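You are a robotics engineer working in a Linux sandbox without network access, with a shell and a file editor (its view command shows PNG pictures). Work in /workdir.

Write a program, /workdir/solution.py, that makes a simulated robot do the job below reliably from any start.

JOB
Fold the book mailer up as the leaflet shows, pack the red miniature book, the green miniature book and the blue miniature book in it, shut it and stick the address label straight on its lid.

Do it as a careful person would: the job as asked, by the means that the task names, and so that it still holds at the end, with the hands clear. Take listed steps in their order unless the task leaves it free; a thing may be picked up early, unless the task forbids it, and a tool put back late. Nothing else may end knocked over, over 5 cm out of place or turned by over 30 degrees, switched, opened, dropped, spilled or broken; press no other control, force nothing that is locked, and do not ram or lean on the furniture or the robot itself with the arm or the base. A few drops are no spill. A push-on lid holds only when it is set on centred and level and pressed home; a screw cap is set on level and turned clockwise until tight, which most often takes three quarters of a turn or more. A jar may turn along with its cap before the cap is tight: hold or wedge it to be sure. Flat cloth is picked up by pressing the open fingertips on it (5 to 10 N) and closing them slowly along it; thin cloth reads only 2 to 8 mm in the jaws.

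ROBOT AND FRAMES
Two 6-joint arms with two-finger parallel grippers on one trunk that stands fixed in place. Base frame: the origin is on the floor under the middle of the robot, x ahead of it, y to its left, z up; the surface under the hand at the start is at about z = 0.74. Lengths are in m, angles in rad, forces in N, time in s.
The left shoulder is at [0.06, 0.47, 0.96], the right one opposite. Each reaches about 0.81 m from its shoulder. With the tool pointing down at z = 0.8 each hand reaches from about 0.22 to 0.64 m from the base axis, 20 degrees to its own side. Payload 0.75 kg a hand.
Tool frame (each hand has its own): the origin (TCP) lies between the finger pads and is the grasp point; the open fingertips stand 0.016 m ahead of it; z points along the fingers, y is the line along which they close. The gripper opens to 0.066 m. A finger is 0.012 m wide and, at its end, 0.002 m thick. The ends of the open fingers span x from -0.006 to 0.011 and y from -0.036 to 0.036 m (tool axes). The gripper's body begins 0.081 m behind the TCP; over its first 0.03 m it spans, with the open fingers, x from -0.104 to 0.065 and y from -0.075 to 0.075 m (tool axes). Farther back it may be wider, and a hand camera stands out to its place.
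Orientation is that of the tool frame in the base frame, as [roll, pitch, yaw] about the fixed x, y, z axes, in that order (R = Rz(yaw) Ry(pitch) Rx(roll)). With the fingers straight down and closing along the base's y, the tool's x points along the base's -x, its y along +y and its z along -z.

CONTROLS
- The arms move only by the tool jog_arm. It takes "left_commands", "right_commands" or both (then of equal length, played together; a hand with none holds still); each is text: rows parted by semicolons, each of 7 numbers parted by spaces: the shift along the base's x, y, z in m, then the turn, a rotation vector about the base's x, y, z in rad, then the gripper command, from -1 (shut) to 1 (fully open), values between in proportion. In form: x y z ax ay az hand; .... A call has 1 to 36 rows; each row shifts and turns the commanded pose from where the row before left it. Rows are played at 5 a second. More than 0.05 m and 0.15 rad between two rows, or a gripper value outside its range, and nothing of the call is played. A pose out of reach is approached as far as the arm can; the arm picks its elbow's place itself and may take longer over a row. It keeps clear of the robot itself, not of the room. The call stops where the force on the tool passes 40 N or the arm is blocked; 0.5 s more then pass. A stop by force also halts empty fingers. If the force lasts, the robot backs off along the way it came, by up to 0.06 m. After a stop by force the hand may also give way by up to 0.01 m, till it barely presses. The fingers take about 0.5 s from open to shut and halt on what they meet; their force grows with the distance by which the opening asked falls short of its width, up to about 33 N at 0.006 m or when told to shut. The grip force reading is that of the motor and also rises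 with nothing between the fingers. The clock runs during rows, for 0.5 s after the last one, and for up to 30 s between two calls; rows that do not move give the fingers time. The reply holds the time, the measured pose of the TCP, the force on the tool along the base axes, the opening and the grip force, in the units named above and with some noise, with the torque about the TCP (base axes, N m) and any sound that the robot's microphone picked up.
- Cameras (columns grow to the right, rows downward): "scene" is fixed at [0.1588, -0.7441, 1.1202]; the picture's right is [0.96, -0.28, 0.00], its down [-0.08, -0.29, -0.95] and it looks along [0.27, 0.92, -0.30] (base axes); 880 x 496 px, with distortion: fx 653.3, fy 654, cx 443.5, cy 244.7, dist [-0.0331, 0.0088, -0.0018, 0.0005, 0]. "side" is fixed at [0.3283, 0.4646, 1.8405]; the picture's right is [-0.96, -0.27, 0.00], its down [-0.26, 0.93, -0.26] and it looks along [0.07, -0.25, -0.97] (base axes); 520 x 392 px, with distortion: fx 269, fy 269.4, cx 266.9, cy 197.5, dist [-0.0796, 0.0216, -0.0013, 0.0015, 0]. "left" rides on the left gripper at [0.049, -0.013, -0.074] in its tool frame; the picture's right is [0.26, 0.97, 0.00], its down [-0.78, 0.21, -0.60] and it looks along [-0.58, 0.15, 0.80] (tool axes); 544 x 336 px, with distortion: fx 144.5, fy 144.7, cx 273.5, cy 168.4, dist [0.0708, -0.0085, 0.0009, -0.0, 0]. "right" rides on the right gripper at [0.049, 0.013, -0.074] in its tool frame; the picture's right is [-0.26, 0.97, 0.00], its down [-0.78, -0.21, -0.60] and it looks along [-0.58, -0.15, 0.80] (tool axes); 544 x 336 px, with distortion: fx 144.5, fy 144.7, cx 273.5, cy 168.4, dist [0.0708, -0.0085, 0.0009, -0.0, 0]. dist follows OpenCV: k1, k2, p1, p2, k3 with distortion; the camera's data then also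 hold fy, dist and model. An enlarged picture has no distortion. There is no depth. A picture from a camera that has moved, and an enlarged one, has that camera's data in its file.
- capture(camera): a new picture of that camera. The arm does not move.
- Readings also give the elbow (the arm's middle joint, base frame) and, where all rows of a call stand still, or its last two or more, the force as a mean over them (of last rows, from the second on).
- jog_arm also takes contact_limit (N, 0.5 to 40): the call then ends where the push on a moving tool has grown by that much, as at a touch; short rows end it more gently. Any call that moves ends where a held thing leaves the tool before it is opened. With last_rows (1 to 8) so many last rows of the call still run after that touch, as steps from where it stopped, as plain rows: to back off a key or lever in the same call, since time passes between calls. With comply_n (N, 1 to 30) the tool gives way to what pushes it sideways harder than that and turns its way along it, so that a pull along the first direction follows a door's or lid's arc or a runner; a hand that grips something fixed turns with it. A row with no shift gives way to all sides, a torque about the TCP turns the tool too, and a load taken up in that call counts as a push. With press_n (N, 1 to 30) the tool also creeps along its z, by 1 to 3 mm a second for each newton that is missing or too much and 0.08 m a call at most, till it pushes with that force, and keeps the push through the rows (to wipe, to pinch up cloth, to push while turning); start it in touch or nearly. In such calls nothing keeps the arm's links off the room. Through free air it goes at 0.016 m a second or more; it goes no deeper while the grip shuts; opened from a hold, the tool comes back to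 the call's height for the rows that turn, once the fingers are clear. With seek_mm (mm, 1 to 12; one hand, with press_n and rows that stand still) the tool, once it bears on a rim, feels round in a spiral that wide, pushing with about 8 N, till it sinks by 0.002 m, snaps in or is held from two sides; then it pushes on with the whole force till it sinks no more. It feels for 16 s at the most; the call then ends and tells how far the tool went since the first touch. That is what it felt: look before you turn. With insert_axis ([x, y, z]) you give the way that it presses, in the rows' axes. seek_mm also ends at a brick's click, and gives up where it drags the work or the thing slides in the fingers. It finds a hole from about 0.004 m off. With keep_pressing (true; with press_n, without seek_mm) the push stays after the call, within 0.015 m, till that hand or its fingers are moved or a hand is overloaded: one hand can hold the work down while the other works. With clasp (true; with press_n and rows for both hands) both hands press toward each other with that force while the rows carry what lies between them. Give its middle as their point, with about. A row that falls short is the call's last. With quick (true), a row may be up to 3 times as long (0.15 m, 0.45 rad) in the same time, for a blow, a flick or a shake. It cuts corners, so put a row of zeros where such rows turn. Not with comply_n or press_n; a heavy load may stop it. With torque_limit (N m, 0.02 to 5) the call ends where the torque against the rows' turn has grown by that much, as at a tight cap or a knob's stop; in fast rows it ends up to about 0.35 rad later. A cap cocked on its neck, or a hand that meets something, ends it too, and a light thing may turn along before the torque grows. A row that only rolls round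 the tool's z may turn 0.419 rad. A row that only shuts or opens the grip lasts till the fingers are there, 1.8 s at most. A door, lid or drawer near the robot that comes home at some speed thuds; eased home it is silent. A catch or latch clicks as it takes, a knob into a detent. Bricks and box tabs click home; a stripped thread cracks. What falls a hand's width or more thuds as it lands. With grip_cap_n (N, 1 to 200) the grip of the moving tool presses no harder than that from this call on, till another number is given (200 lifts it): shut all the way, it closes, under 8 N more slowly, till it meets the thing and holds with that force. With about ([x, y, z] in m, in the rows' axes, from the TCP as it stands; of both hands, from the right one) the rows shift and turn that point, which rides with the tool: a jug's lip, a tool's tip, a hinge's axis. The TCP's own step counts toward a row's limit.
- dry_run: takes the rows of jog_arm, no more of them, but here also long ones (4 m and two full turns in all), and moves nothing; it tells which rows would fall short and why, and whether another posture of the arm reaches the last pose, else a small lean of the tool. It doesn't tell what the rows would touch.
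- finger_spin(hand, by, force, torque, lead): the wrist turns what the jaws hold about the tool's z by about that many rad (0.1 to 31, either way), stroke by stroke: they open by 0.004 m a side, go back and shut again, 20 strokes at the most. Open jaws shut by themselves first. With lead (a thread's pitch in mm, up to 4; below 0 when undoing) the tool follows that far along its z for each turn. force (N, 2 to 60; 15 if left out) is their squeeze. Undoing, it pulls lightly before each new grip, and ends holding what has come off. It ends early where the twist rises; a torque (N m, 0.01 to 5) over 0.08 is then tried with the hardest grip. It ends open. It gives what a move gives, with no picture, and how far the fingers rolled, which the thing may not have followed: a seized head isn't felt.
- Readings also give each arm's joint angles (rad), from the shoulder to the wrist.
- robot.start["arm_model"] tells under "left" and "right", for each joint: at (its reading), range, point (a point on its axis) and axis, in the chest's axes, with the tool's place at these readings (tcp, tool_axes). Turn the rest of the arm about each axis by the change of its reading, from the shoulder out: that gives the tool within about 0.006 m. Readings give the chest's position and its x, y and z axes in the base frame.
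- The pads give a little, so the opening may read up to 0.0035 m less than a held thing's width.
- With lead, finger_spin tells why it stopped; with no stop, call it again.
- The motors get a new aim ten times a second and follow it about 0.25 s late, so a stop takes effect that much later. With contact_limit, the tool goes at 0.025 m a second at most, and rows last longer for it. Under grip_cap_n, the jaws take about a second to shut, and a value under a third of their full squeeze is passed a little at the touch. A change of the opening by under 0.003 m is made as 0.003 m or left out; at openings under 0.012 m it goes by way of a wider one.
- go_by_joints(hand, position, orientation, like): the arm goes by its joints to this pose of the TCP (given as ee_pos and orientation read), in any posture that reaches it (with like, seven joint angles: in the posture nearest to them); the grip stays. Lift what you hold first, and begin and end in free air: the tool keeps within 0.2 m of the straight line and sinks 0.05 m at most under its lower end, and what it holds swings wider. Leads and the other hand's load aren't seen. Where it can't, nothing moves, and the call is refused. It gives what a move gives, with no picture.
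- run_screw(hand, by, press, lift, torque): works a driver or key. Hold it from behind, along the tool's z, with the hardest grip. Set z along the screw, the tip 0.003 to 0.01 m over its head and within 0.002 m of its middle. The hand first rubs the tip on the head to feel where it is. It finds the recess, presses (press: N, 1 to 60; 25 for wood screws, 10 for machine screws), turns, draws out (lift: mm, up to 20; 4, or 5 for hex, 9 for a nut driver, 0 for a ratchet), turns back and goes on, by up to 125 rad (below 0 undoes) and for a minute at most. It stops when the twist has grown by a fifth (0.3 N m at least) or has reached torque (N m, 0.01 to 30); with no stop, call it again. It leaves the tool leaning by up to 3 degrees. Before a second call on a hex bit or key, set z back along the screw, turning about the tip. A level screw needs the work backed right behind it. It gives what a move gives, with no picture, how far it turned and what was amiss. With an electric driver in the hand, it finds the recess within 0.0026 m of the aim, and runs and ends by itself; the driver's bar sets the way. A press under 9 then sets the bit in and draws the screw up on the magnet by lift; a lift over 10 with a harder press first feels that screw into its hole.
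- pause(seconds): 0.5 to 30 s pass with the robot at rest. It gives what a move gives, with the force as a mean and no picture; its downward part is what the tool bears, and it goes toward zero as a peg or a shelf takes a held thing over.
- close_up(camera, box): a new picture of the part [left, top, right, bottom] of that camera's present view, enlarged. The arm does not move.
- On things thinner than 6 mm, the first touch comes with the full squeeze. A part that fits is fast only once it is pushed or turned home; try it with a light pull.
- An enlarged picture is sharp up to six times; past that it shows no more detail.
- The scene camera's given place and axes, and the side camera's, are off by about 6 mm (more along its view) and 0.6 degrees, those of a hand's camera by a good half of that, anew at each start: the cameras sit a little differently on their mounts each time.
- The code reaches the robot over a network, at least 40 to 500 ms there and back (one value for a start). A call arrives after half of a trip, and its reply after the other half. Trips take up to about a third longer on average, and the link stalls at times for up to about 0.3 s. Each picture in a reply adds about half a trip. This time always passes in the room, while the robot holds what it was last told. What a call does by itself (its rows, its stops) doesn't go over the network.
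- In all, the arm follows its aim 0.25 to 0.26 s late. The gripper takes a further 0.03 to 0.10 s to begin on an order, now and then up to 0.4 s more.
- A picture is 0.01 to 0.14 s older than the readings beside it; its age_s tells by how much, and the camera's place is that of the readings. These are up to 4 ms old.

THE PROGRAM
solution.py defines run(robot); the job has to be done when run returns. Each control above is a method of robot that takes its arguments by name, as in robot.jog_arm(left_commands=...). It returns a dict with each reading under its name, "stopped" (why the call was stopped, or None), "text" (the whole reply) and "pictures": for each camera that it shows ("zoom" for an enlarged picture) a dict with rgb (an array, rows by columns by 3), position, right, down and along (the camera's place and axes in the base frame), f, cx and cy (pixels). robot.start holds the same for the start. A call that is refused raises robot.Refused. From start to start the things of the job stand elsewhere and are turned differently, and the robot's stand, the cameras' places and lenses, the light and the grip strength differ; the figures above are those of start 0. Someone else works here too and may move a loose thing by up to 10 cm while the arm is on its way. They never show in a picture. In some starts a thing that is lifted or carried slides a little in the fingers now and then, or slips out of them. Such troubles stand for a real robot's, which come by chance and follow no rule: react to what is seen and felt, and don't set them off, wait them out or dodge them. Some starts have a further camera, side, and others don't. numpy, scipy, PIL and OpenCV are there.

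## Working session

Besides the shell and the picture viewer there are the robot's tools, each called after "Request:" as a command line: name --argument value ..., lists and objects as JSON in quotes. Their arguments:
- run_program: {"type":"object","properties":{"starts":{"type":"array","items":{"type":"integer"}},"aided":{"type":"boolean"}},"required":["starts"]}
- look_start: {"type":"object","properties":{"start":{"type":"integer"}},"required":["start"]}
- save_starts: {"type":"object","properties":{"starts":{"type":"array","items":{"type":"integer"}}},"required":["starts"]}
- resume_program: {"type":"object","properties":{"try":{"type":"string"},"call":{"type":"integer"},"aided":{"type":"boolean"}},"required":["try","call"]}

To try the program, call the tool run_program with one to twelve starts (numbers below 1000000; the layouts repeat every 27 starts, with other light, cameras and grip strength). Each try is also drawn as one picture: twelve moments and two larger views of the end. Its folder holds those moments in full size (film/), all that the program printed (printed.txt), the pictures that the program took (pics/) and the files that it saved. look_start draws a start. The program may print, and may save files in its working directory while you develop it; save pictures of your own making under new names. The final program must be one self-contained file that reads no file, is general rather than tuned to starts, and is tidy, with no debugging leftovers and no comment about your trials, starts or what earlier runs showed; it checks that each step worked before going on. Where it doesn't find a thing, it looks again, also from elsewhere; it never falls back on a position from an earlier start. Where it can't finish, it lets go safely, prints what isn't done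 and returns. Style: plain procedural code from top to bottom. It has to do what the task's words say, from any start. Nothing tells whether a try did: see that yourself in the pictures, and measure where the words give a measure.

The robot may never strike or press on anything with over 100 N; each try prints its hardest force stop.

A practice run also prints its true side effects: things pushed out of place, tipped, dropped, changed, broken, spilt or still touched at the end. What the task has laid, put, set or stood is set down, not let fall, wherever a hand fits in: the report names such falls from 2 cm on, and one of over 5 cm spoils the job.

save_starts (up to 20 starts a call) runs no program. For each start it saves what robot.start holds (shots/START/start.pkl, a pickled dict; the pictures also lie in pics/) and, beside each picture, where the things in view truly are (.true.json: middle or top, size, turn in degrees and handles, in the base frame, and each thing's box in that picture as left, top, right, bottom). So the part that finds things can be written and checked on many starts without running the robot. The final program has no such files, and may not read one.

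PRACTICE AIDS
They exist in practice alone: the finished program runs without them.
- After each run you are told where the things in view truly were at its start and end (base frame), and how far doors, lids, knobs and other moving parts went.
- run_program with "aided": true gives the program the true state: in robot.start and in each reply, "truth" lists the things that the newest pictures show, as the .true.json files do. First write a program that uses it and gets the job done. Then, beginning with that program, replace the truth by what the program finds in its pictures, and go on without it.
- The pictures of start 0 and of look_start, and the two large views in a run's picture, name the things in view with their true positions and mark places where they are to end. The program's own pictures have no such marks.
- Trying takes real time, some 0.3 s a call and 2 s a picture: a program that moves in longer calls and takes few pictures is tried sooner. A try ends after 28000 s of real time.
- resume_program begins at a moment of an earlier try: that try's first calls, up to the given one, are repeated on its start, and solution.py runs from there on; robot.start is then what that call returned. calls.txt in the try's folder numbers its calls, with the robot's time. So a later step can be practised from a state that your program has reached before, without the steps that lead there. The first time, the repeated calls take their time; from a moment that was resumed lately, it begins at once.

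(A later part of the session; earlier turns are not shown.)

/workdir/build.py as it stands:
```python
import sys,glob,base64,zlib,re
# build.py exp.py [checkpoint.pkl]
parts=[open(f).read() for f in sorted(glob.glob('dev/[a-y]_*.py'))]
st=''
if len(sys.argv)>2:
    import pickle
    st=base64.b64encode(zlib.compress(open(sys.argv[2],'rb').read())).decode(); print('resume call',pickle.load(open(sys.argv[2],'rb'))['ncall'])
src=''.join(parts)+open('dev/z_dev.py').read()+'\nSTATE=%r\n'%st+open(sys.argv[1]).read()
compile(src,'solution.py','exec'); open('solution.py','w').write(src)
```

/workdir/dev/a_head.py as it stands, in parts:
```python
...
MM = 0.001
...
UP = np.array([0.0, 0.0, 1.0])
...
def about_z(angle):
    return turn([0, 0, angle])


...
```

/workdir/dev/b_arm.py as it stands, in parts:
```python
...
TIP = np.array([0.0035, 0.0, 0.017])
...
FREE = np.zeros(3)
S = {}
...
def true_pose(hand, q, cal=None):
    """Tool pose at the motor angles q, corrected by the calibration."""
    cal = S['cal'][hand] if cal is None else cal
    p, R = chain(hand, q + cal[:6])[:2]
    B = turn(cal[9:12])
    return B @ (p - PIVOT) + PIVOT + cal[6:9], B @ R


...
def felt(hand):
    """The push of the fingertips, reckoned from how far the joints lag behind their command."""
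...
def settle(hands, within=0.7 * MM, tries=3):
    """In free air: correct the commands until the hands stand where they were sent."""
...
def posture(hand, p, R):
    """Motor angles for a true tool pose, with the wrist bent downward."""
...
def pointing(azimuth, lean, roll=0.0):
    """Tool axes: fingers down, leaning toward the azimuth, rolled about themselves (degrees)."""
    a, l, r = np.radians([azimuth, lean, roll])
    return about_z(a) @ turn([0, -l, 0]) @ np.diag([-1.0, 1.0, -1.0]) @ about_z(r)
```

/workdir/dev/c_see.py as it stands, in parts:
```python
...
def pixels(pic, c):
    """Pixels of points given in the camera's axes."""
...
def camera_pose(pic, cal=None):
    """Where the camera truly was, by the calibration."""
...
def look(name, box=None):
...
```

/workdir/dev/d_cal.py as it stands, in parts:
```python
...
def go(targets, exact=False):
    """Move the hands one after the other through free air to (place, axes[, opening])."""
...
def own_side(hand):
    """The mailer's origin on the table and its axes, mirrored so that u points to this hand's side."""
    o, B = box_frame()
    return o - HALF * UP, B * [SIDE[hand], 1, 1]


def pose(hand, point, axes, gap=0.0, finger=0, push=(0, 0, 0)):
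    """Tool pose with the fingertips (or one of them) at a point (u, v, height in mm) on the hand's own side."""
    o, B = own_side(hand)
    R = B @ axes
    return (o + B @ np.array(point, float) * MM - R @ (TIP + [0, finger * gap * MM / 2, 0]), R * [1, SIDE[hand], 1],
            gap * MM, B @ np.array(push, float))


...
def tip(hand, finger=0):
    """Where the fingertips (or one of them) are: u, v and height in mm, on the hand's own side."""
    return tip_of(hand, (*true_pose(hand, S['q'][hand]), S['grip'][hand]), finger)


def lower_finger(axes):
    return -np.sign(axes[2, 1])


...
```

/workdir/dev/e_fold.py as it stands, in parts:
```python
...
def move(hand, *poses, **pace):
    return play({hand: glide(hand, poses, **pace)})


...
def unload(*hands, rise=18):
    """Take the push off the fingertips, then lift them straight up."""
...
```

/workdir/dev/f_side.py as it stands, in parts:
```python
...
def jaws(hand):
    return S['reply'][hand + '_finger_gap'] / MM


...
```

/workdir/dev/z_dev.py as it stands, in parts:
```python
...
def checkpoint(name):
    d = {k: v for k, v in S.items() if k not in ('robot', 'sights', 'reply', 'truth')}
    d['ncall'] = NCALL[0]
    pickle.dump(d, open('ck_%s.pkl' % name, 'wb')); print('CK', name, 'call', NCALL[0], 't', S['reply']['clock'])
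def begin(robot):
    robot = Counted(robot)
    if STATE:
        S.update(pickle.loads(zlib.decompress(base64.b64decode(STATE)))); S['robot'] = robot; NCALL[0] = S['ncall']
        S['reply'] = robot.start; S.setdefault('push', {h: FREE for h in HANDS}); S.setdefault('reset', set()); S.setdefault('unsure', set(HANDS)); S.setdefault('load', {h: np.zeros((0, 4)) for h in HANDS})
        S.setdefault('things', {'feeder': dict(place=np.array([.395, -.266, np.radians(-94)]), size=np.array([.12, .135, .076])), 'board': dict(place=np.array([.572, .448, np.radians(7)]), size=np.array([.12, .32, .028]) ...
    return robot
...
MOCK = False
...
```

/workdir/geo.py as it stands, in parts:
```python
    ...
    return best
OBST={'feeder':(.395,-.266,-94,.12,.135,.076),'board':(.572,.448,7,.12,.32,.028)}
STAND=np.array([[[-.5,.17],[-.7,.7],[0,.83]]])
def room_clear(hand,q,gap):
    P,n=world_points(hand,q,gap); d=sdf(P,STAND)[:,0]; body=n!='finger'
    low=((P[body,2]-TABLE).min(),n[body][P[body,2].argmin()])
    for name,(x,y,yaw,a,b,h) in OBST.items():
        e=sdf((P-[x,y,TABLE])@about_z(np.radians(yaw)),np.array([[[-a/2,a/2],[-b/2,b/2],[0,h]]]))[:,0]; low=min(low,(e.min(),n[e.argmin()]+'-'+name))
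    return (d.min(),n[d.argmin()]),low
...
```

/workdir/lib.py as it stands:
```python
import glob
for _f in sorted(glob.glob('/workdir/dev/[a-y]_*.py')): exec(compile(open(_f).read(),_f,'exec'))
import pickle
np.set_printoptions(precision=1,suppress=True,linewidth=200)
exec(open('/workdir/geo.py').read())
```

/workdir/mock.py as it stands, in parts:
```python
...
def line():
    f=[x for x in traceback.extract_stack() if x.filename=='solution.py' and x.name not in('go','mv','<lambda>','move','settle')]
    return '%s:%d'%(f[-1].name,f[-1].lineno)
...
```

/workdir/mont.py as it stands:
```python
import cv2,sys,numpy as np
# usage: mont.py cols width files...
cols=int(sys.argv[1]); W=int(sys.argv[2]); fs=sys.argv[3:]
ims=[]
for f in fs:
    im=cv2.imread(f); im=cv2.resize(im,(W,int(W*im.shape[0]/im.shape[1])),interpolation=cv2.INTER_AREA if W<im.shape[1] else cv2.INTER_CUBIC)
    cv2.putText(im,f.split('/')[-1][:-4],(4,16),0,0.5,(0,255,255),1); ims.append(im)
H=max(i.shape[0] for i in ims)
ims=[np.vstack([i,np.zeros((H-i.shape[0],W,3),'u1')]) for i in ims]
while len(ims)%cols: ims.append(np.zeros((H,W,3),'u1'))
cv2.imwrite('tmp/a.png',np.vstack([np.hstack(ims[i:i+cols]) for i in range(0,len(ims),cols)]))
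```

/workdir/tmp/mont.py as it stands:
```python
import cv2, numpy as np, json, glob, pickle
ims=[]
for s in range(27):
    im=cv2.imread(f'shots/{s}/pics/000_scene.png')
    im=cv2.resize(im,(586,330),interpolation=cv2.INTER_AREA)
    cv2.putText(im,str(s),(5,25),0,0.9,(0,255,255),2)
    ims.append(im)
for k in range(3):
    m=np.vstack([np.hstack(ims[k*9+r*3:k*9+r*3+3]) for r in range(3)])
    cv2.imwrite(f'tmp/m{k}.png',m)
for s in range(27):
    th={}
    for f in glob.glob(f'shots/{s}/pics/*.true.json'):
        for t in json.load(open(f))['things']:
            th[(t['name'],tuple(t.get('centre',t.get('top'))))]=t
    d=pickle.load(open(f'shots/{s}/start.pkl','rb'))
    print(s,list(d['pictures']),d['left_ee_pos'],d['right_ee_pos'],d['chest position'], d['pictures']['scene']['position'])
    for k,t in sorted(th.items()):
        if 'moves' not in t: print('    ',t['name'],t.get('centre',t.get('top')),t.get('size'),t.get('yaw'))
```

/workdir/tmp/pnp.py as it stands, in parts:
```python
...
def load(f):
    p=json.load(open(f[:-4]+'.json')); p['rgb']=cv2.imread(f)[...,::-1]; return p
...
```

Request:
resume_program --try "runs/072_start15" --call 432 --aided true

```text
start 15: the program ran to its end; ended at 888 s after 11 calls; force stops 0; side effects: none; picture: runs/073_start15/film.png
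truly, at the start (base frame, m): book mailer middle [0.338, 0.037, 0.741], turned -91.0 degrees; miniature book middle [0.586, 0.341, 0.76], turned 4.0 degrees; book mailer inside top [0.342, 0.036, 0.743], turned -91.0 degrees; miniature book middle [0.572, 0.448, 0.76], turned 7.0 degrees; miniature book middle [0.559, 0.555, 0.76], turned 10.0 degrees; address label middle [0.358, -0.263, 0.815], turned -94.0 degrees; book mailer back wall middle [0.422, 0.036, 0.741], turned to -0.0 degrees (shut 90.0, open 0.0); book mailer right outer wall middle [0.337, -0.098, 0.741], turned to -0.0 degrees (shut 90.0, open 0.0); book mailer front wall middle [0.256, 0.037, 0.741], turned to 0.0 degrees (shut 90.0, open 0.0); book mailer right back ear middle [0.419, -0.087, 0.741], turned to 0.0 degrees (shut 90.0, open 0.0); book mailer right front ear middle [0.256, -0.085, 0.741], turned to -0.0 degrees (shut 90.0, open 0.0); book mailer right wall top middle [0.337, -0.133, 0.741], turned to -0.0 degrees (shut 90.0, open 0.0); book mailer lid middle [0.503, 0.035, 0.741], turned to -0.0 degrees (shut 90.0, open 0.0); book mailer right inner wall middle [0.336, -0.167, 0.741], turned to -0.0 degrees (shut 90.0, open 0.0); book mailer right lid wing middle [0.502, -0.08, 0.741], turned to 0.0 degrees (shut 90.0, open 0.0); book mailer left outer wall middle [0.34, 0.172, 0.741], turned to -0.0 degrees (shut 90.0, open 0.0)
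truly, at the end (base frame, m): book mailer middle [0.383, 0.077, 0.741], turned -89.0 degrees; miniature book middle [0.391, 0.02, 0.751], turned 94.0 degrees; miniature book middle [0.389, 0.134, 0.751], turned 83.0 degrees; miniature book middle [0.38, 0.073, 0.751], turned 94.0 degrees; address label middle [0.358, -0.263, 0.815], turned -94.0 degrees; label feeder middle [0.401, -0.266, 0.777], turned -94.0 degrees; book mailer right wall top middle [0.385, -0.023, 0.804], turned to 93.9 degrees (shut 90.0, open 0.0); book mailer right outer wall middle [0.385, -0.026, 0.773], turned to 89.6 degrees (shut 90.0, open 0.0); book mailer right inner wall middle [0.385, -0.019, 0.773], turned to 85.4 degrees (shut 90.0, open 0.0); book mailer left wall top middle [0.381, 0.178, 0.805], turned to 89.9 degrees (shut 90.0, open 0.0); book mailer left outer wall middle [0.381, 0.181, 0.773], turned to 89.6 degrees (shut 90.0, open 0.0); book mailer left lid wing middle [0.383, 0.17, 0.779], turned to 89.1 degrees (shut 90.0, open 0.0); book mailer left inner wall middle [0.381, 0.174, 0.774], turned to 89.4 degrees (shut 90.0, open 0.0); book mailer lid middle [0.384, 0.077, 0.802], turned to 91.4 degrees (shut 90.0, open 0.0); book mailer front wall middle [0.331, 0.076, 0.773], turned to 89.2 degrees (shut 90.0, open 0.0); book mailer tuck flap middle [0.334, 0.077, 0.772], turned to 88.2 degrees (shut 90.0, open 0.0)
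truly, parts that move: book mailer back wall turns from 90 (shut) to 0 (open) degrees: -0 at the start, -0 to 91.2 on the way, 91.2 at the end; book mailer right outer wall turns from 90 (shut) to 0 (open) degrees: -0 at the start, -0 to 90.4 on the way, 89.6 at the end; book mailer front wall turns from 90 (shut) to 0 (open) degrees: 0 at the start, 0 to 89.7 on the way, 89.2 at the end; book mailer right back ear turns from 90 (shut) to 0 (open) degrees: 0 at the start, 0 to 0 on the way, 0 at the end; book mailer right front ear turns from 90 (shut) to 0 (open) degrees: -0 at the start, -0 to -0 on the way, -0 at the end; book mailer right wall top turns from 90 (shut) to 0 (open) degrees: -0 at the start, -0 to 94.2 on the way, 93.9 at the end; book mailer lid turns from 90 (shut) to 0 (open) degrees: -0 at the start, -0 to 91.4 on the way, 91.4 at the end; book mailer right inner wall turns from 90 (shut) to 0 (open) degrees: -0 at the start, -0 to 85.4 on the way, 85.4 at the end
{'name': 'address label', 'centre': [0.358, -0.263, 0.815], 'size': [0.06, 0.08, 0.0], 'yaw': -94.0, 'tilt': 0, 'foot_top_z': [0.814, 0.816]}
{'name': 'address label', 'centre': [0.358, -0.263, 0.815], 'size': [0.06, 0.08, 0.0], 'yaw': -94.0, 'tilt': 0, 'foot_top_z': [0.814, 0.816]}
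{'name': 'label feeder', 'centre': [0.401, -0.266, 0.777], 'size': [0.12, 0.118, 0.075], 'yaw': -94.0, 'tilt': 0, 'foot_top_z': [0.74, 0.815]}
CK seen call 443 t 887.0
```

```bash
cd /workdir && ls runs/073_start15/pics/*.png && python3 mont.py 2 800 $(ls runs/073_start15/pics/*.png | tail -5)
```

```text
runs/073_start15/pics/506_left.png
runs/073_start15/pics/507_scene.png
runs/073_start15/pics/508_zoom.png
runs/073_start15/pics/509_zoom.png
runs/073_start15/pics/510_zoom.png
runs/073_start15/pics/515_right.png
runs/073_start15/pics/517_right.png
```

View /workdir/tmp/a.png

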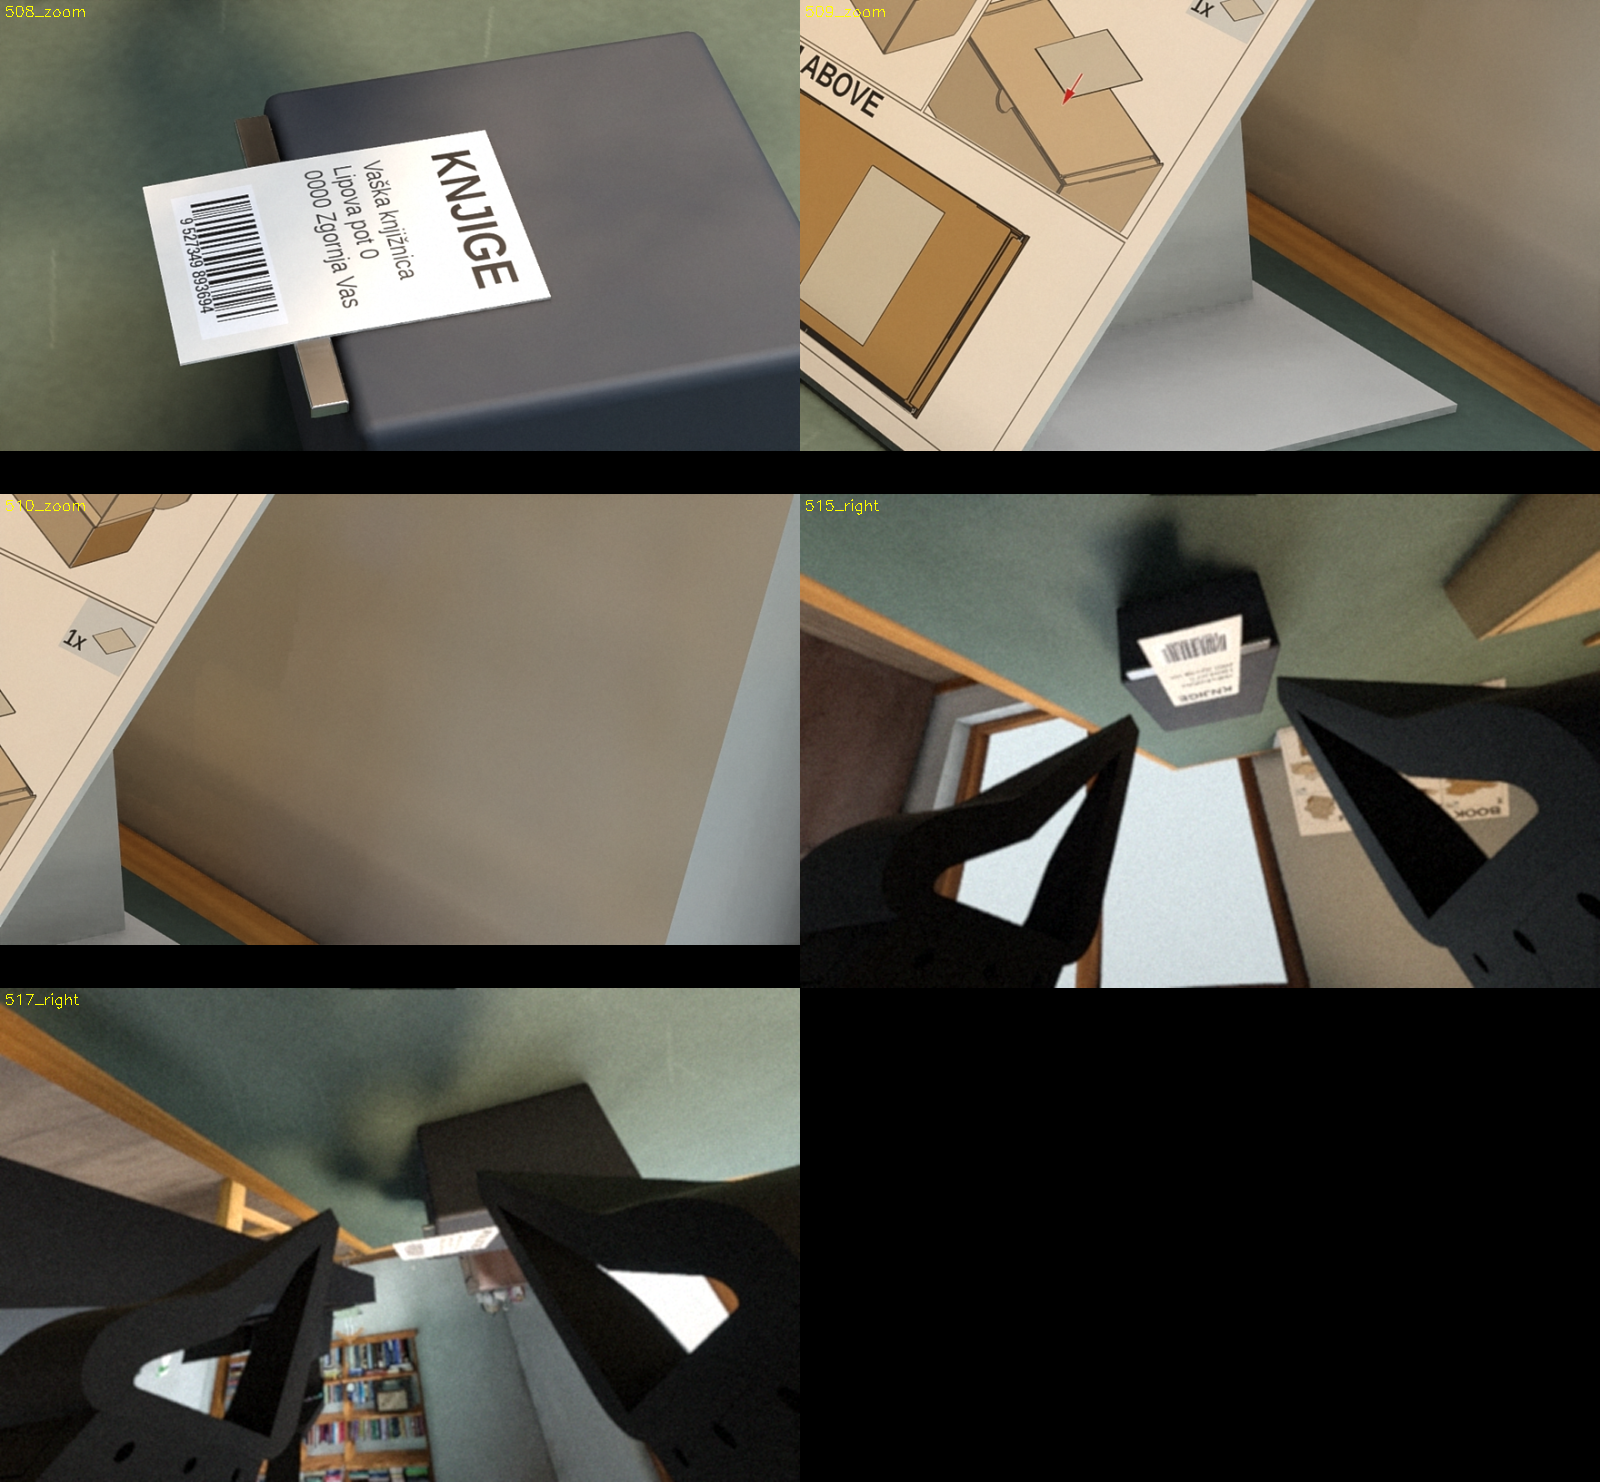

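```bash
cd /workdir && cat > tmp/lab1.py <<'E'
exec(open('/workdir/lib.py').read())
import json,glob
S.update(pickle.load(open('runs/073_start15/ck_seen.pkl','rb')))
S['cal']['right']=np.zeros(18)
print(np.degrees(S['model']['right']['range']).round().tolist())
def things(n):
    seen={}
    for f in glob.glob(f'shots/{n}/pics/*.true.json'):
        for t in json.load(open(f))['things']: seen[t['name']]=t
    return seen
for n in range(27):
    T=things(n); L=T.get('address label')
    if not L: print(n,'none'); continue
    c=np.array(L['centre']); yaw=np.radians(L['yaw']); B=about_z(yaw)
    f=c+B@[0,.043,0]
    OBST.clear(); OBST['feeder']=(f[0],f[1],L['yaw'],.12,.118,.075); b=c+B@[0,-.018,0]; OBST['bar']=(b[0],b[1],L['yaw'],.1,.008,.075)
    out=[]
    for az in (-60,-40,0,20,40,60):
        best=None
        for pitch in range(0,61,5):
          for roll in (90,-90):
            a=L['yaw']+90+az
            R=pointing(a,90-pitch,roll); tipp=c+B@[.02*np.clip(az/30,-1,1),-.031,0]
            p=tipp-R@TIP
            try: q=posture('right',p,R)
            except Trouble: continue
            s,l=room_clear('right',q,.02)
            if s[0]>.02 and l[0]>.002 and q[4]>.15 and best is None: best='%d%s'%(pitch,'+' if roll>0 else '-')
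          if best: break
        out.append(best)
    print(n,c[:2]*1000,L['yaw'],out, T['label feeder']['centre'] if 'label feeder' in T else '')
E
python3 tmp/lab1.py
```

```text
[[-175.0, 175.0], [-104.0, 70.0], [2.0, 178.0], [-175.0, 175.0], [-105.0, 126.0], [-175.0, 175.0]]
0 [ 397. -266.] -104.0 ['5+', '5-', '25+', '25+', '25+', '20+'] 
1 [ 336. -321.] -54.0 ['55+', '60+', '50+', '20+', '5+', '5+'] 
2 [ 358. -295.] -88.0 ['20-', '30-', '45+', '45+', '25+', '5+'] 
3 [ 350. -328.] -105.0 ['5-', '20-', '50+', '50+', '50-', '30+'] 
4 [ 383. -333.] -123.0 ['5+', '5+', '25+', '25+', '30+', '50+'] 
5 [ 324. -312.] -63.0 ['60+', '60+', '55+', '45+', '5+', '5+'] 
6 [ 261. -261.] -61.0 [None, None, None, None, '55+', '25+'] 
7 [ 381. -276.] -99.0 ['5+', '20-', '25+', '25+', None, '20+'] 
8 [ 320. -327.] -110.0 ['5-', '25-', '60+', '60+', '60-', '55+'] 
9 [ 397. -253.] -104.0 ['5+', '5-', '25+', '25+', '25+', '20+'] 
10 [ 270. -302.] -80.0 [None, None, None, None, '60+', '55+'] 
11 [ 378. -344.] -87.0 ['5-', '25-', '25+', '45+', '20+', '5+'] 
12 [ 257. -362.] -73.0 [None, None, None, None, None, '55+'] 
13 [ 304. -296.] -56.0 ['60+', '60+', None, '50+', '5+', '5+'] 
14 [ 401. -266.] -87.0 ['5-', '20-', '25+', '20+', '20+', '5+'] 
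15 [ 358. -263.] -94.0 ['5-', '25-', '45+', '45+', None, '20+'] 
16 [ 321. -351.] -95.0 ['25-', '50-', '60+', '60-', '55+', '45+'] 
17 [ 364. -325.] -111.0 ['5+', '5-', '30+', '30+', '45+', '25+'] 
18 [ 400. -301.] -83.0 ['5-', '20-', '25+', None, '15+', '5+'] 
19 [ 338. -321.] -102.0 ['5-', '25-', '55+', '55+', '55-', '45+'] 
20 [ 344. -285.] -122.0 ['10+', '5-', '45-', '50-', '55+', '50+'] 
21 [ 379. -344.] -55.0 ['25-', '30+', '25+', '5+', '5+', '5+'] 
22 [ 317. -316.] -66.0 ['60+', '60+', None, '50+', '20+', '5+'] 
23 [ 266. -337.] -81.0 [None, None, None, None, None, '60+'] 
24 [ 351. -313.] -109.0 ['5-', '15-', '50+', '50+', '50+', '30+'] 
25 [ 312. -280.] -116.0 ['5-', '20-', '60+', '60+', '60+', None] 
26 [ 349. -331.] -111.0 ['5-', '5-', '50+', '50+', '50+', '45+'] 
```

```bash
cd /workdir && cat > exp/e31.py <<'E'
def lab(tag):
    if MOCK: return
    p,R=true_pose('right',S['q']['right']); x=p+R@TIP
    pic=S['pic0']['scene']; P,Q=camera_pose(pic); c=(x+[.02,.01,0]-P)@Q; m=pixels(pic,c); w=.085*pic['f']/c[2]; h=w*496/880
    m=np.clip(m,[w,h],[880-w,496-h]); look('scene',[m[0]-w,m[1]-h,m[0]+w,m[1]+h])
    print(tag,x*1000,jaws('right'),felt('right'),[(t['name'],t['centre'],t['yaw'],t['tilt']) for t in S['truth'] if 'address' in t['name']])
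def run(robot):
    robot=begin(robot); h='right'
    c=np.array([.358,-.263,.815]); yaw=-94; B=about_z(np.radians(yaw))
    R=pointing(yaw+90-62,90-15,-90); x=c+B@[-.017,-.032,0]
    def at(back=0,up=0,gap=24,R=R): return x-back*MM*R[:,2]+up*MM*UP-R@TIP,R,gap*MM,FREE
    go({h:at(40)[:3]},True); look(h)
    move(h,at(0),speed=.04); settle([h]); lab('in'); look(h)
    checkpoint('in')
    move(h,at(0,0,8),*[at(0,0,0)]*3); lab('shut'); look(h)
    move(h,at(0,10,0),speed=.02); lab('10')
    move(h,at(0,30,0),speed=.02); lab('30')
    move(h,at(20,60,0),speed=.04); lab('60'); look(h)
    checkpoint('up')
E
python3 build.py exp/e31.py runs/073_start15/ck_seen.pkl && python3 mock.py -q -v
```

```text
resume call 443
0 run:1362 22  r[69, 53, 83, -46, 108, 57]
1 run:1363 5 table right -1 finger-feeder r[66, 51, 90, -48, 103, 60]
2 run:1365 4 table right -2 finger-feeder r[66, 51, 90, -48, 103, 60]
3 run:1366 3 table right 0 finger-feeder r[66, 49, 91, -48, 103, 59]
4 run:1367 5 table right 5 finger-feeder r[66, 46, 92, -48, 105, 57]
5 run:1368 6  r[67, 43, 89, -48, 110, 54]
time 13.799999999999997
```

Request:
resume_program --try "runs/073_start15" --call 443 --aided true

```text
start 15: the program ran to its end; ended at 914 s after 21 calls; force stops 0; side effects: parcel label is still touched; picture: runs/074_start15/film.png
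truly, at the start (base frame, m): book mailer middle [0.338, 0.037, 0.741], turned -91.0 degrees; miniature book middle [0.586, 0.341, 0.76], turned 4.0 degrees; book mailer inside top [0.342, 0.036, 0.743], turned -91.0 degrees; miniature book middle [0.572, 0.448, 0.76], turned 7.0 degrees; miniature book middle [0.559, 0.555, 0.76], turned 10.0 degrees; address label middle [0.358, -0.263, 0.815], turned -94.0 degrees; book mailer back wall middle [0.422, 0.036, 0.741], turned to -0.0 degrees (shut 90.0, open 0.0); book mailer right outer wall middle [0.337, -0.098, 0.741], turned to -0.0 degrees (shut 90.0, open 0.0); book mailer front wall middle [0.256, 0.037, 0.741], turned to 0.0 degrees (shut 90.0, open 0.0); book mailer right back ear middle [0.419, -0.087, 0.741], turned to 0.0 degrees (shut 90.0, open 0.0); book mailer right front ear middle [0.256, -0.085, 0.741], turned to -0.0 degrees (shut 90.0, open 0.0); book mailer right wall top middle [0.337, -0.133, 0.741], turned to -0.0 degrees (shut 90.0, open 0.0); book mailer lid middle [0.503, 0.035, 0.741], turned to -0.0 degrees (shut 90.0, open 0.0); book mailer right inner wall middle [0.336, -0.167, 0.741], turned to -0.0 degrees (shut 90.0, open 0.0); book mailer right lid wing middle [0.502, -0.08, 0.741], turned to 0.0 degrees (shut 90.0, open 0.0); book mailer left outer wall middle [0.34, 0.172, 0.741], turned to -0.0 degrees (shut 90.0, open 0.0)
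truly, at the end (base frame, m): book mailer middle [0.383, 0.077, 0.741], turned -89.0 degrees; address label middle [0.349, -0.242, 0.87], turned -96.0 degrees; label feeder middle [0.401, -0.266, 0.777], turned -94.0 degrees; book mailer left wall top middle [0.381, 0.178, 0.805], turned to 89.9 degrees (shut 90.0, open 0.0); book mailer left outer wall middle [0.381, 0.181, 0.773], turned to 89.6 degrees (shut 90.0, open 0.0); book mailer left lid wing middle [0.383, 0.17, 0.779], turned to 89.1 degrees (shut 90.0, open 0.0); book mailer left inner wall middle [0.381, 0.174, 0.774], turned to 89.4 degrees (shut 90.0, open 0.0); book mailer right wall top middle [0.385, -0.023, 0.804], turned to 93.9 degrees (shut 90.0, open 0.0); book mailer right outer wall middle [0.385, -0.026, 0.773], turned to 89.6 degrees (shut 90.0, open 0.0); book mailer right inner wall middle [0.385, -0.019, 0.773], turned to 85.4 degrees (shut 90.0, open 0.0); book mailer right lid wing middle [0.386, -0.015, 0.779], turned to 89.1 degrees (shut 90.0, open 0.0); book mailer lid middle [0.384, 0.077, 0.802], turned to 91.4 degrees (shut 90.0, open 0.0); book mailer front wall middle [0.331, 0.076, 0.773], turned to 89.2 degrees (shut 90.0, open 0.0); book mailer tuck flap middle [0.334, 0.077, 0.772], turned to 88.2 degrees (shut 90.0, open 0.0); book mailer back wall middle [0.434, 0.078, 0.773], turned to 91.2 degrees (shut 90.0, open 0.0); book board middle [0.572, 0.448, 0.746], turned 7.0 degrees
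truly, parts that move: book mailer back wall turns from 90 (shut) to 0 (open) degrees: -0 at the start, -0 to 91.2 on the way, 91.2 at the end; book mailer right outer wall turns from 90 (shut) to 0 (open) degrees: -0 at the start, -0 to 89.6 on the way, 89.6 at the end; book mailer front wall turns from 90 (shut) to 0 (open) degrees: 0 at the start, 0 to 89.2 on the way, 89.2 at the end; book mailer right back ear turns from 90 (shut) to 0 (open) degrees: 0 at the start, 0 to 0 on the way, 0 at the end; book mailer right front ear turns from 90 (shut) to 0 (open) degrees: -0 at the start, -0 to 90 on the way, 90 at the end; book mailer right wall top turns from 90 (shut) to 0 (open) degrees: -0 at the start, -0 to 93.9 on the way, 93.9 at the end; book mailer lid turns from 90 (shut) to 0 (open) degrees: -0 at the start, -0 to 91.4 on the way, 91.4 at the end; book mailer right inner wall turns from 90 (shut) to 0 (open) degrees: -0 at the start, -0 to 85.4 on the way, 85.4 at the end
in [ 327.3 -244.3  813.7] 24.5 [-0.1  0.   0.3] [('address label', [0.358, -0.263, 0.815], -94.0, 0)]
CK in call 454 t 902.8
shut [ 327.7 -244.5  816.8] 0.2 [ 0.6  0.7 -4.4] [('address label', [0.358, -0.263, 0.818], -94.0, 0)]
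10 [ 328.6 -244.7  825.9] 0.1 [ 0.1  1.4 -0.8] [('address label', [0.358, -0.262, 0.823], -95.0, 10)]
30 [ 327.2 -243.7  846.4] 0.1 [ 0.6  0.5 -1.4] [('address label', [0.356, -0.26, 0.835], -96.0, 23)]
60 [ 319.7 -225.6  880.3] 0.1 [ 1.   1.  -2.4] [('address label', [0.349, -0.242, 0.869], -96.0, 23)]
CK up call 464 t 913.0
```

```bash
cd /workdir && ls runs/074_start15/pics/*.png && python3 mont.py 3 560 $(ls runs/074_start15/pics/*.png | tail -9)
```

```text
runs/074_start15/pics/519_right.png
runs/074_start15/pics/524_right.png
runs/074_start15/pics/529_zoom.png
runs/074_start15/pics/530_right.png
runs/074_start15/pics/532_zoom.png
runs/074_start15/pics/533_right.png
runs/074_start15/pics/535_zoom.png
runs/074_start15/pics/537_zoom.png
runs/074_start15/pics/539_zoom.png
runs/074_start15/pics/540_right.png
```

View /workdir/tmp/a.png

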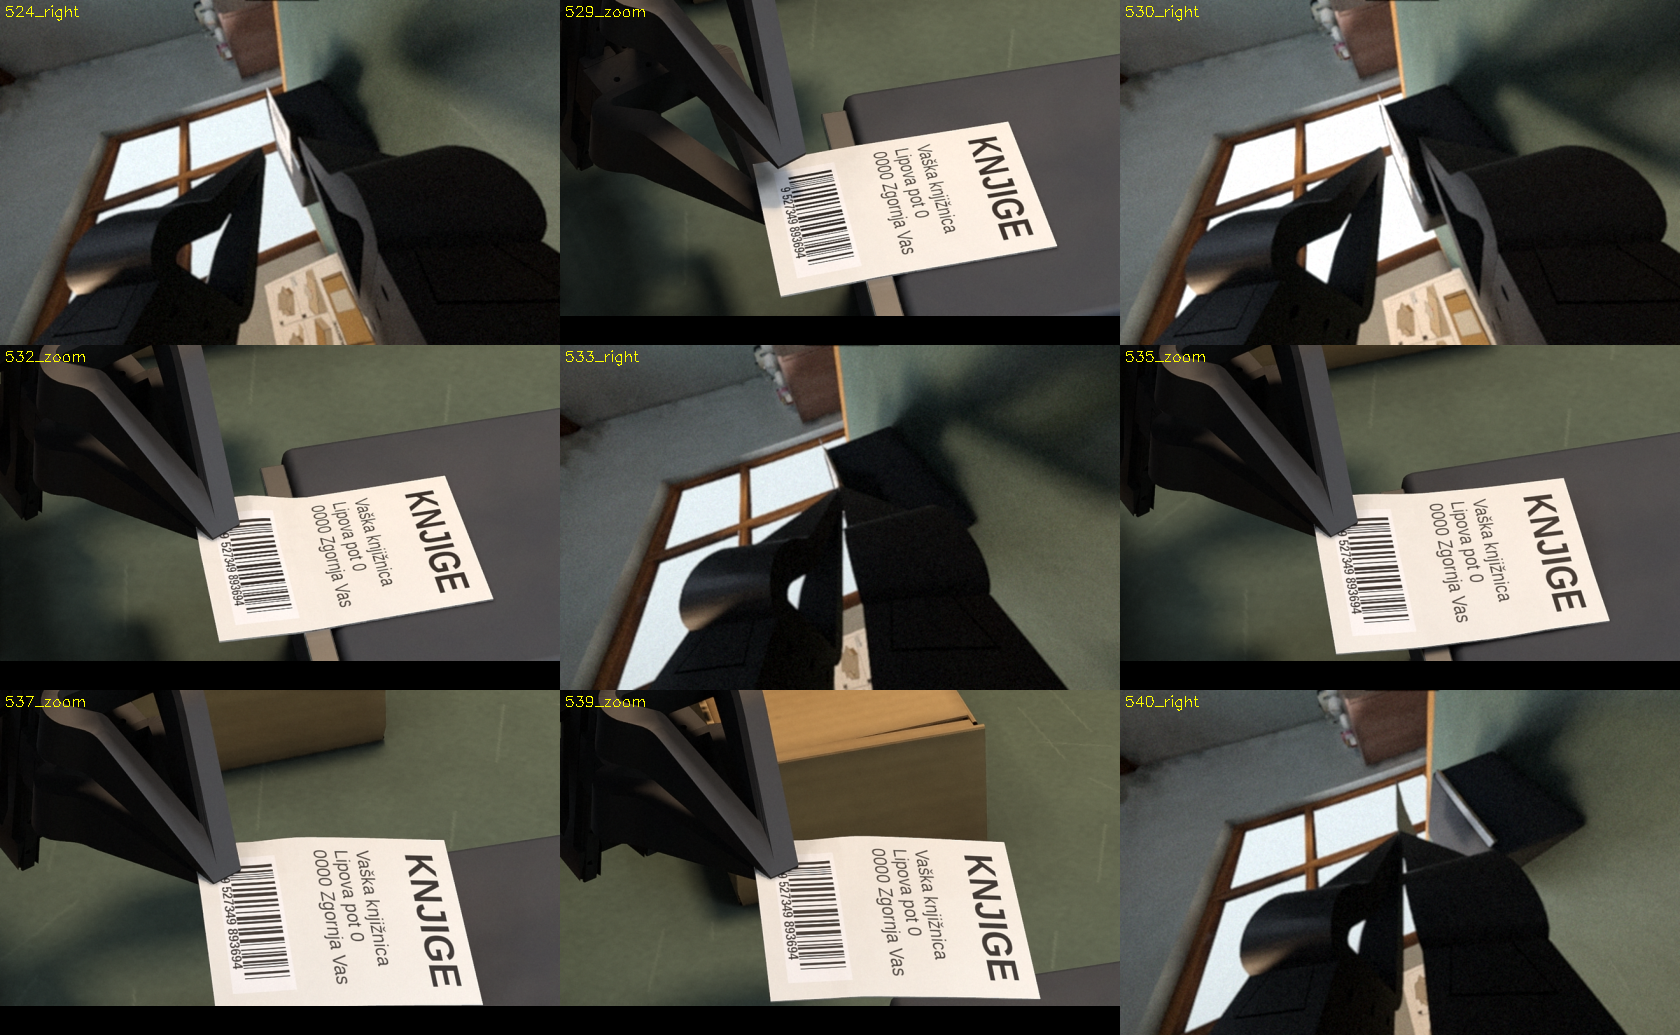

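```bash
cd /workdir && cat > tmp/lab2.py <<'E'
import cv2,numpy as np
im=cv2.imread('runs/073_start15/pics/508_zoom.png'); s=im.shape[1]/800
P=np.float32([[143,187],[486,130],[550,297],[181,364]])*s
k=5
Q=np.float32([[-40,30],[40,30],[40,-30],[-40,-30]]); Q=np.c_[(Q[:,0]+60)*k,(80-Q[:,1])*k].astype('f4')
H=cv2.getPerspectiveTransform(P,Q); o=cv2.warpPerspective(im,H,(180*k,160*k))
for x in range(-60,121,10): cv2.line(o,((x+60)*k,0),((x+60)*k,8),(0,255,255)); cv2.putText(o,str(x),((x+60)*k-8,20),0,.35,(0,255,255))
for y in range(-70,81,10): cv2.line(o,(0,(80-y)*k),(8,(80-y)*k),(0,255,255)); cv2.putText(o,str(y),(10,(80-y)*k+4),0,.35,(0,255,255))
cv2.imwrite('tmp/a.png',o)
E
python3 tmp/lab2.py
```

```text
(no output)
```

View /workdir/tmp/a.png

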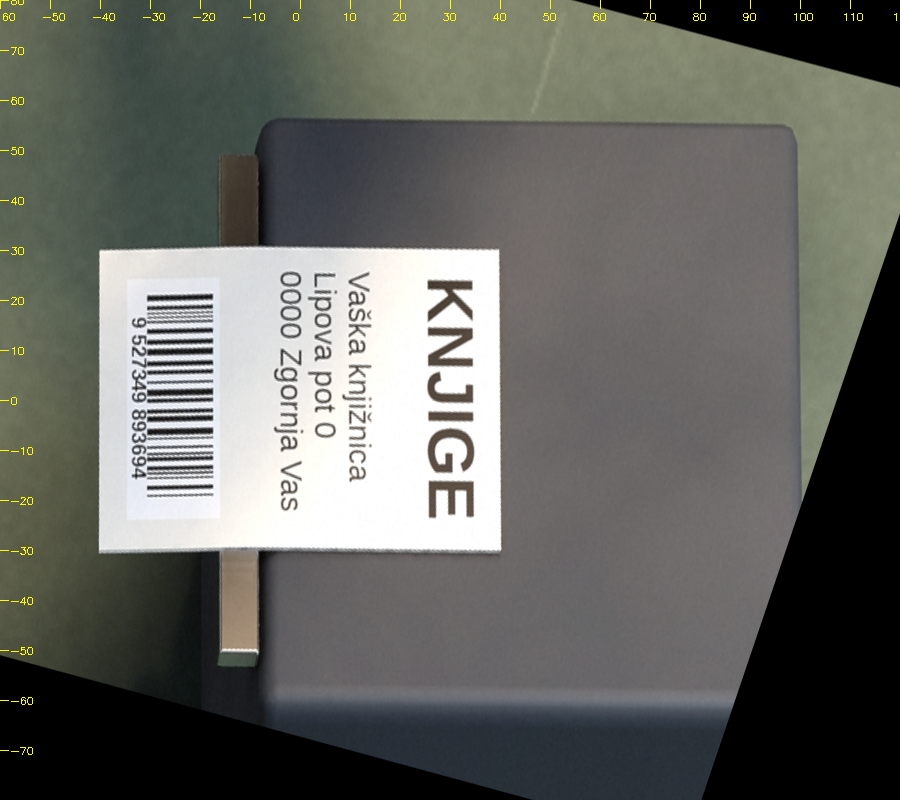

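```bash
cd /workdir && cat > tmp/lab1.py <<'E'
exec(open('/workdir/lib.py').read())
import json,glob
S.update(pickle.load(open('runs/073_start15/ck_seen.pkl','rb')))
S['cal']['right']=np.zeros(18)
def things(n):
    seen={}
    for f in glob.glob(f'shots/{n}/pics/*.true.json'):
        for t in json.load(open(f))['things']: seen[t['name']]=t
    return seen
for n in range(27):
    T=things(n); L=T.get('address label')
    c=np.array(L['centre']); yaw=np.radians(L['yaw']); B=about_z(yaw)
    f=c+B@[0,.047,0]
    OBST.clear(); OBST['feeder']=(f[0],f[1],L['yaw'],.12,.110,.075); b=c+B@[0,-.012,0]; OBST['bar']=(b[0],b[1],L['yaw'],.1,.008,.075)
    out=[]
    for az in (-85,-75,-60,60,70,78,86):
      o=''
      for roll in (90,-90):
        best='  '
        for pitch in range(5,46,5):
            a=L['yaw']+90+az
            R=pointing(a,90-pitch,roll); tipp=c+B@[.021*np.clip(az/30,-1,1),-.034,0]
            p=tipp-R@TIP
            try: q=posture('right',p,R)
            except Trouble: continue
            s,l=room_clear('right',q,.02)
            if s[0]>.02 and l[0]>.001 and q[4]>.15: best='%2d'%pitch; break
        o+=best+'/'
      out.append(o)
    print('%2d'%n,c[:2]*1000,'%4d'%L['yaw'],' '.join(out))
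E
python3 tmp/lab1.py
```

```text
 0 [ 397. -266.] -104 20/20/ 10/10/  5/ 5/ 20/25/  5/25/  5/20/  5/ 5/
 1 [ 336. -321.]  -54   /  /   /  /   /  /  5/ 5/  5/ 5/  5/ 5/  5/ 5/
 2 [ 358. -295.]  -88 20/ 5/ 30/ 5/ 35/20/  5/35/  5/30/  5/25/  5/ 5/
 3 [ 350. -328.] -105  5/ 5/  5/ 5/ 30/ 5/ 30/45/ 25/35/ 15/35/  5/35/
 4 [ 383. -333.] -123 20/20/ 15/15/  5/ 5/   /  / 25/30/ 20/30/ 20/30/
 5 [ 324. -312.]  -63   /45/   /  /   /  /  5/30/  5/ 5/  5/ 5/  5/ 5/
 6 [ 261. -261.]  -61   /  /   /  /   /  / 25/35/  5/35/  5/35/  5/30/
 7 [ 381. -276.]  -99 10/10/  5/ 5/ 20/ 5/ 20/30/  5/30/  5/25/  5/ 5/
 8 [ 320. -327.] -110  5/ 5/ 10/ 5/ 35/ 5/   /  /   /  /   /  / 25/35/
 9 [ 397. -253.] -104 25/25/ 15/15/  5/ 5/ 20/25/  5/25/  5/20/  5/ 5/
10 [ 270. -302.]  -80   /  /   /  /   /  /   /  /   /  / 25/35/ 20/35/
11 [ 378. -344.]  -87  5/ 5/ 20/ 5/ 30/ 5/  5/25/  5/20/  5/ 5/  5/ 5/
12 [ 257. -362.]  -73   /  /   /  /   /  /   /  / 25/  / 25/35/ 15/35/
13 [ 304. -296.]  -56   /  /   /  /   /  /  5/30/  5/ 5/  5/ 5/  5/ 5/
14 [ 401. -266.]  -87  5/ 5/  5/ 5/ 20/ 5/  5/ 5/  5/ 5/  5/ 5/  5/ 5/
15 [ 358. -263.]  -94 10/10/ 25/ 5/ 30/ 5/ 20/35/  5/35/  5/30/  5/20/
16 [ 321. -351.]  -95 30/ 5/ 35/ 5/ 35/30/   /  / 25/35/  5/35/  5/35/
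17 [ 364. -325.] -111 10/10/  5/ 5/  5/ 5/ 30/35/ 25/35/ 20/35/  5/30/
18 [ 400. -301.]  -83  5/ 5/  5/ 5/ 25/ 5/  5/ 5/  5/ 5/  5/ 5/  5/ 5/
19 [ 338. -321.] -102  5/ 5/ 25/ 5/ 35/ 5/ 45/  / 25/35/ 15/35/  5/35/
20 [ 344. -285.] -122 20/25/ 20/20/ 10/10/   /  /   /  / 45/  / 25/35/
21 [ 379. -344.]  -55 30/20/ 30/25/ 30/30/  5/ 5/  5/ 5/  5/ 5/  5/ 5/
22 [ 317. -316.]  -66   /  /   /  /   /  /  5/35/  5/30/  5/ 5/  5/ 5/
23 [ 266. -337.]  -81   /  /   /  /   /  /   /  /   /  / 25/35/ 25/35/
24 [ 351. -313.] -109 10/10/  5/ 5/ 25/ 5/ 45/  / 25/35/ 20/35/  5/35/
25 [ 312. -280.] -116 15/15/ 10/10/ 35/ 5/   /  /   /  /   /  /   /  /
26 [ 349. -331.] -111  5/ 5/  5/ 5/ 20/ 5/   /  / 25/35/ 25/35/ 15/35/
```

```bash
cd /workdir && cat > exp/e31.py <<'E'
def lab(tag,x=None):
    if MOCK: return
    p,R=true_pose('right',S['q']['right']); x=p+R@TIP if x is None else x
    pic=S['pic0']['scene']; P,Q=camera_pose(pic); c=(x+[.02,.01,0]-P)@Q; m=pixels(pic,c); w=.085*pic['f']/c[2]; h=w*496/880
    m=np.clip(m,[w,h],[880-w,496-h]); look('scene',[m[0]-w,m[1]-h,m[0]+w,m[1]+h])
    o,B=own_side('right')
    print(tag,tip('right'),'%.1f'%jaws('right'),[(B.T@(t['centre']-o)*1000,round(t['yaw']-np.degrees(S['box'][2]),1),t['tilt']) for t in S['truth'] if 'address' in t['name']])
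def seel(tag):
    look('left'); o,B=own_side('right')
    print(tag,tip('right'),[(B.T@(t['centre']-o)*1000,round(t['yaw']-np.degrees(S['box'][2]),1),t['tilt']) for t in S.get('truth',[]) if 'address' in t['name']])
def run(robot):
    robot=begin(robot); h='right'
    c=np.array([.358,-.263,.815]); yaw=-94; B=about_z(np.radians(yaw))
    f=c+B@[0,.047,0]; S['things']['feeder']=dict(place=np.r_[f[:2],np.radians(yaw)],size=np.array([.12,.11,.075]))
    S['things']['label']=dict(place=np.r_[c[:2],np.radians(yaw)],size=np.array([.06,.08,.075]))
    R=pointing(yaw+90+86,90-12,90); x=c+B@[.021,-.034,0]
    def at(back=0,up=0,gap=24,R=R): return x-back*MM*R[:,2]+up*MM*UP-R@TIP,R,gap*MM,FREE
    go({h:at(45)[:3]},True)
    move(h,at(0),speed=.04); settle([h]); lab('in')
    move(h,at(0,0,8),*[at(0,0,0)]*3); lab('shut')
    move(h,at(0,30,0),speed=.03); move(h,at(0,60,0),speed=.08); lab('60')
    del S['things']['label']
    def on(height,gap=0,u=21,pitch=14):
        A=pointing(176,90-pitch,90); return pose(h,(u+5,-33,height),A,gap,lower_finger(A))
    S['load'][h]=np.array([[-40,0,35,45]])*MM
    go({h:on(125)[:3]})
    S['load'][h]=np.zeros((0,4))
    def press(u,v,height,force=0): return pose('left',(-u,v,height),pointing(150,28,60),0,0,(0,0,-force))
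    go({'left':press(-40,30,120)[:3]})
    move(h,on(105)); settle([h]); seel('above'); lab('above')
    checkpoint('above')
    move(h,on(92),speed=.02); seel('92')
    move(h,on(84),speed=.02); seel('84'); lab('84')
    move('left',press(3,32,80),press(3,32,66),press(3,32,65,8),speed=.05); seel('press'); lab('press')
    checkpoint('pressed')
    move(h,*[on(84,12)]*3); seel('open')
    move(h,on(84,12,35),speed=.02); seel('35')
    move(h,on(84,12,60),speed=.02); seel('60'); lab('60')
    unload('left',rise=40); seel('off')
    checkpoint('off')
E
python3 build.py exp/e31.py runs/073_start15/ck_seen.pkl && python3 mock.py -q -v
```

```text
resume call 443
0 run:1368 39 table right 7 finger-feeder r[-16, 35, 141, 81, 79, -88]
1 run:1369 6 table right -9 finger-feeder r[-6, 38, 140, 92, 79, -90]
2 run:1370 4 table right -9 finger-feeder r[-6, 38, 140, 92, 79, -90]
3 run:1371 5 table right -3 finger-feeder r[-6, 30, 142, 91, 78, -84]
4 run:1371 2  r[-6, 23, 144, 89, 78, -78]
5 run:1376 18  r[47, 39, 102, 125, 50, -60]
6 run:1379 15  l[41, 18, 107, 19, 27, 33]
7 run:1380 3  r[47, 42, 102, 126, 51, -63]
8 run:1382 4  r[47, 44, 101, 127, 52, -64]
9 run:1383 2  r[47, 46, 101, 128, 53, -65]
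10 run:1384 10  l[45, 29, 101, 18, 21, 37]
11 run:1386 3  r[47, 45, 101, 127, 52, -64]
12 run:1387 4  r[46, 44, 103, 127, 54, -66]
13 run:1388 7  r[43, 42, 108, 126, 57, -67]
14 unload:800 5  l[45, 25, 99, 15, 27, 40]
time 37.400000000000006
```

```bash
cd /workdir && python3 - <<'E'
s=open('geo.py').read()
s=s.replace("    for name,(x,y,yaw,a,b,h) in OBST.items():","    for name,(x,y,yaw,a,b,h) in (OBST or {k:(*t['place'][:2],np.degrees(t['place'][2]),*t['size']) for k,t in S.get('things',{}).items() if k!='label'}).items():")
s=s.replace("OBST={'feeder':(.395,-.266,-94,.12,.135,.076),'board':(.572,.448,7,.12,.32,.028)}","OBST={}")
open('geo.py','w').write(s)
E
python3 mock.py -q
```

```text
2 run:1370 4 table right 7 finger-feeder
time 37.400000000000006
```

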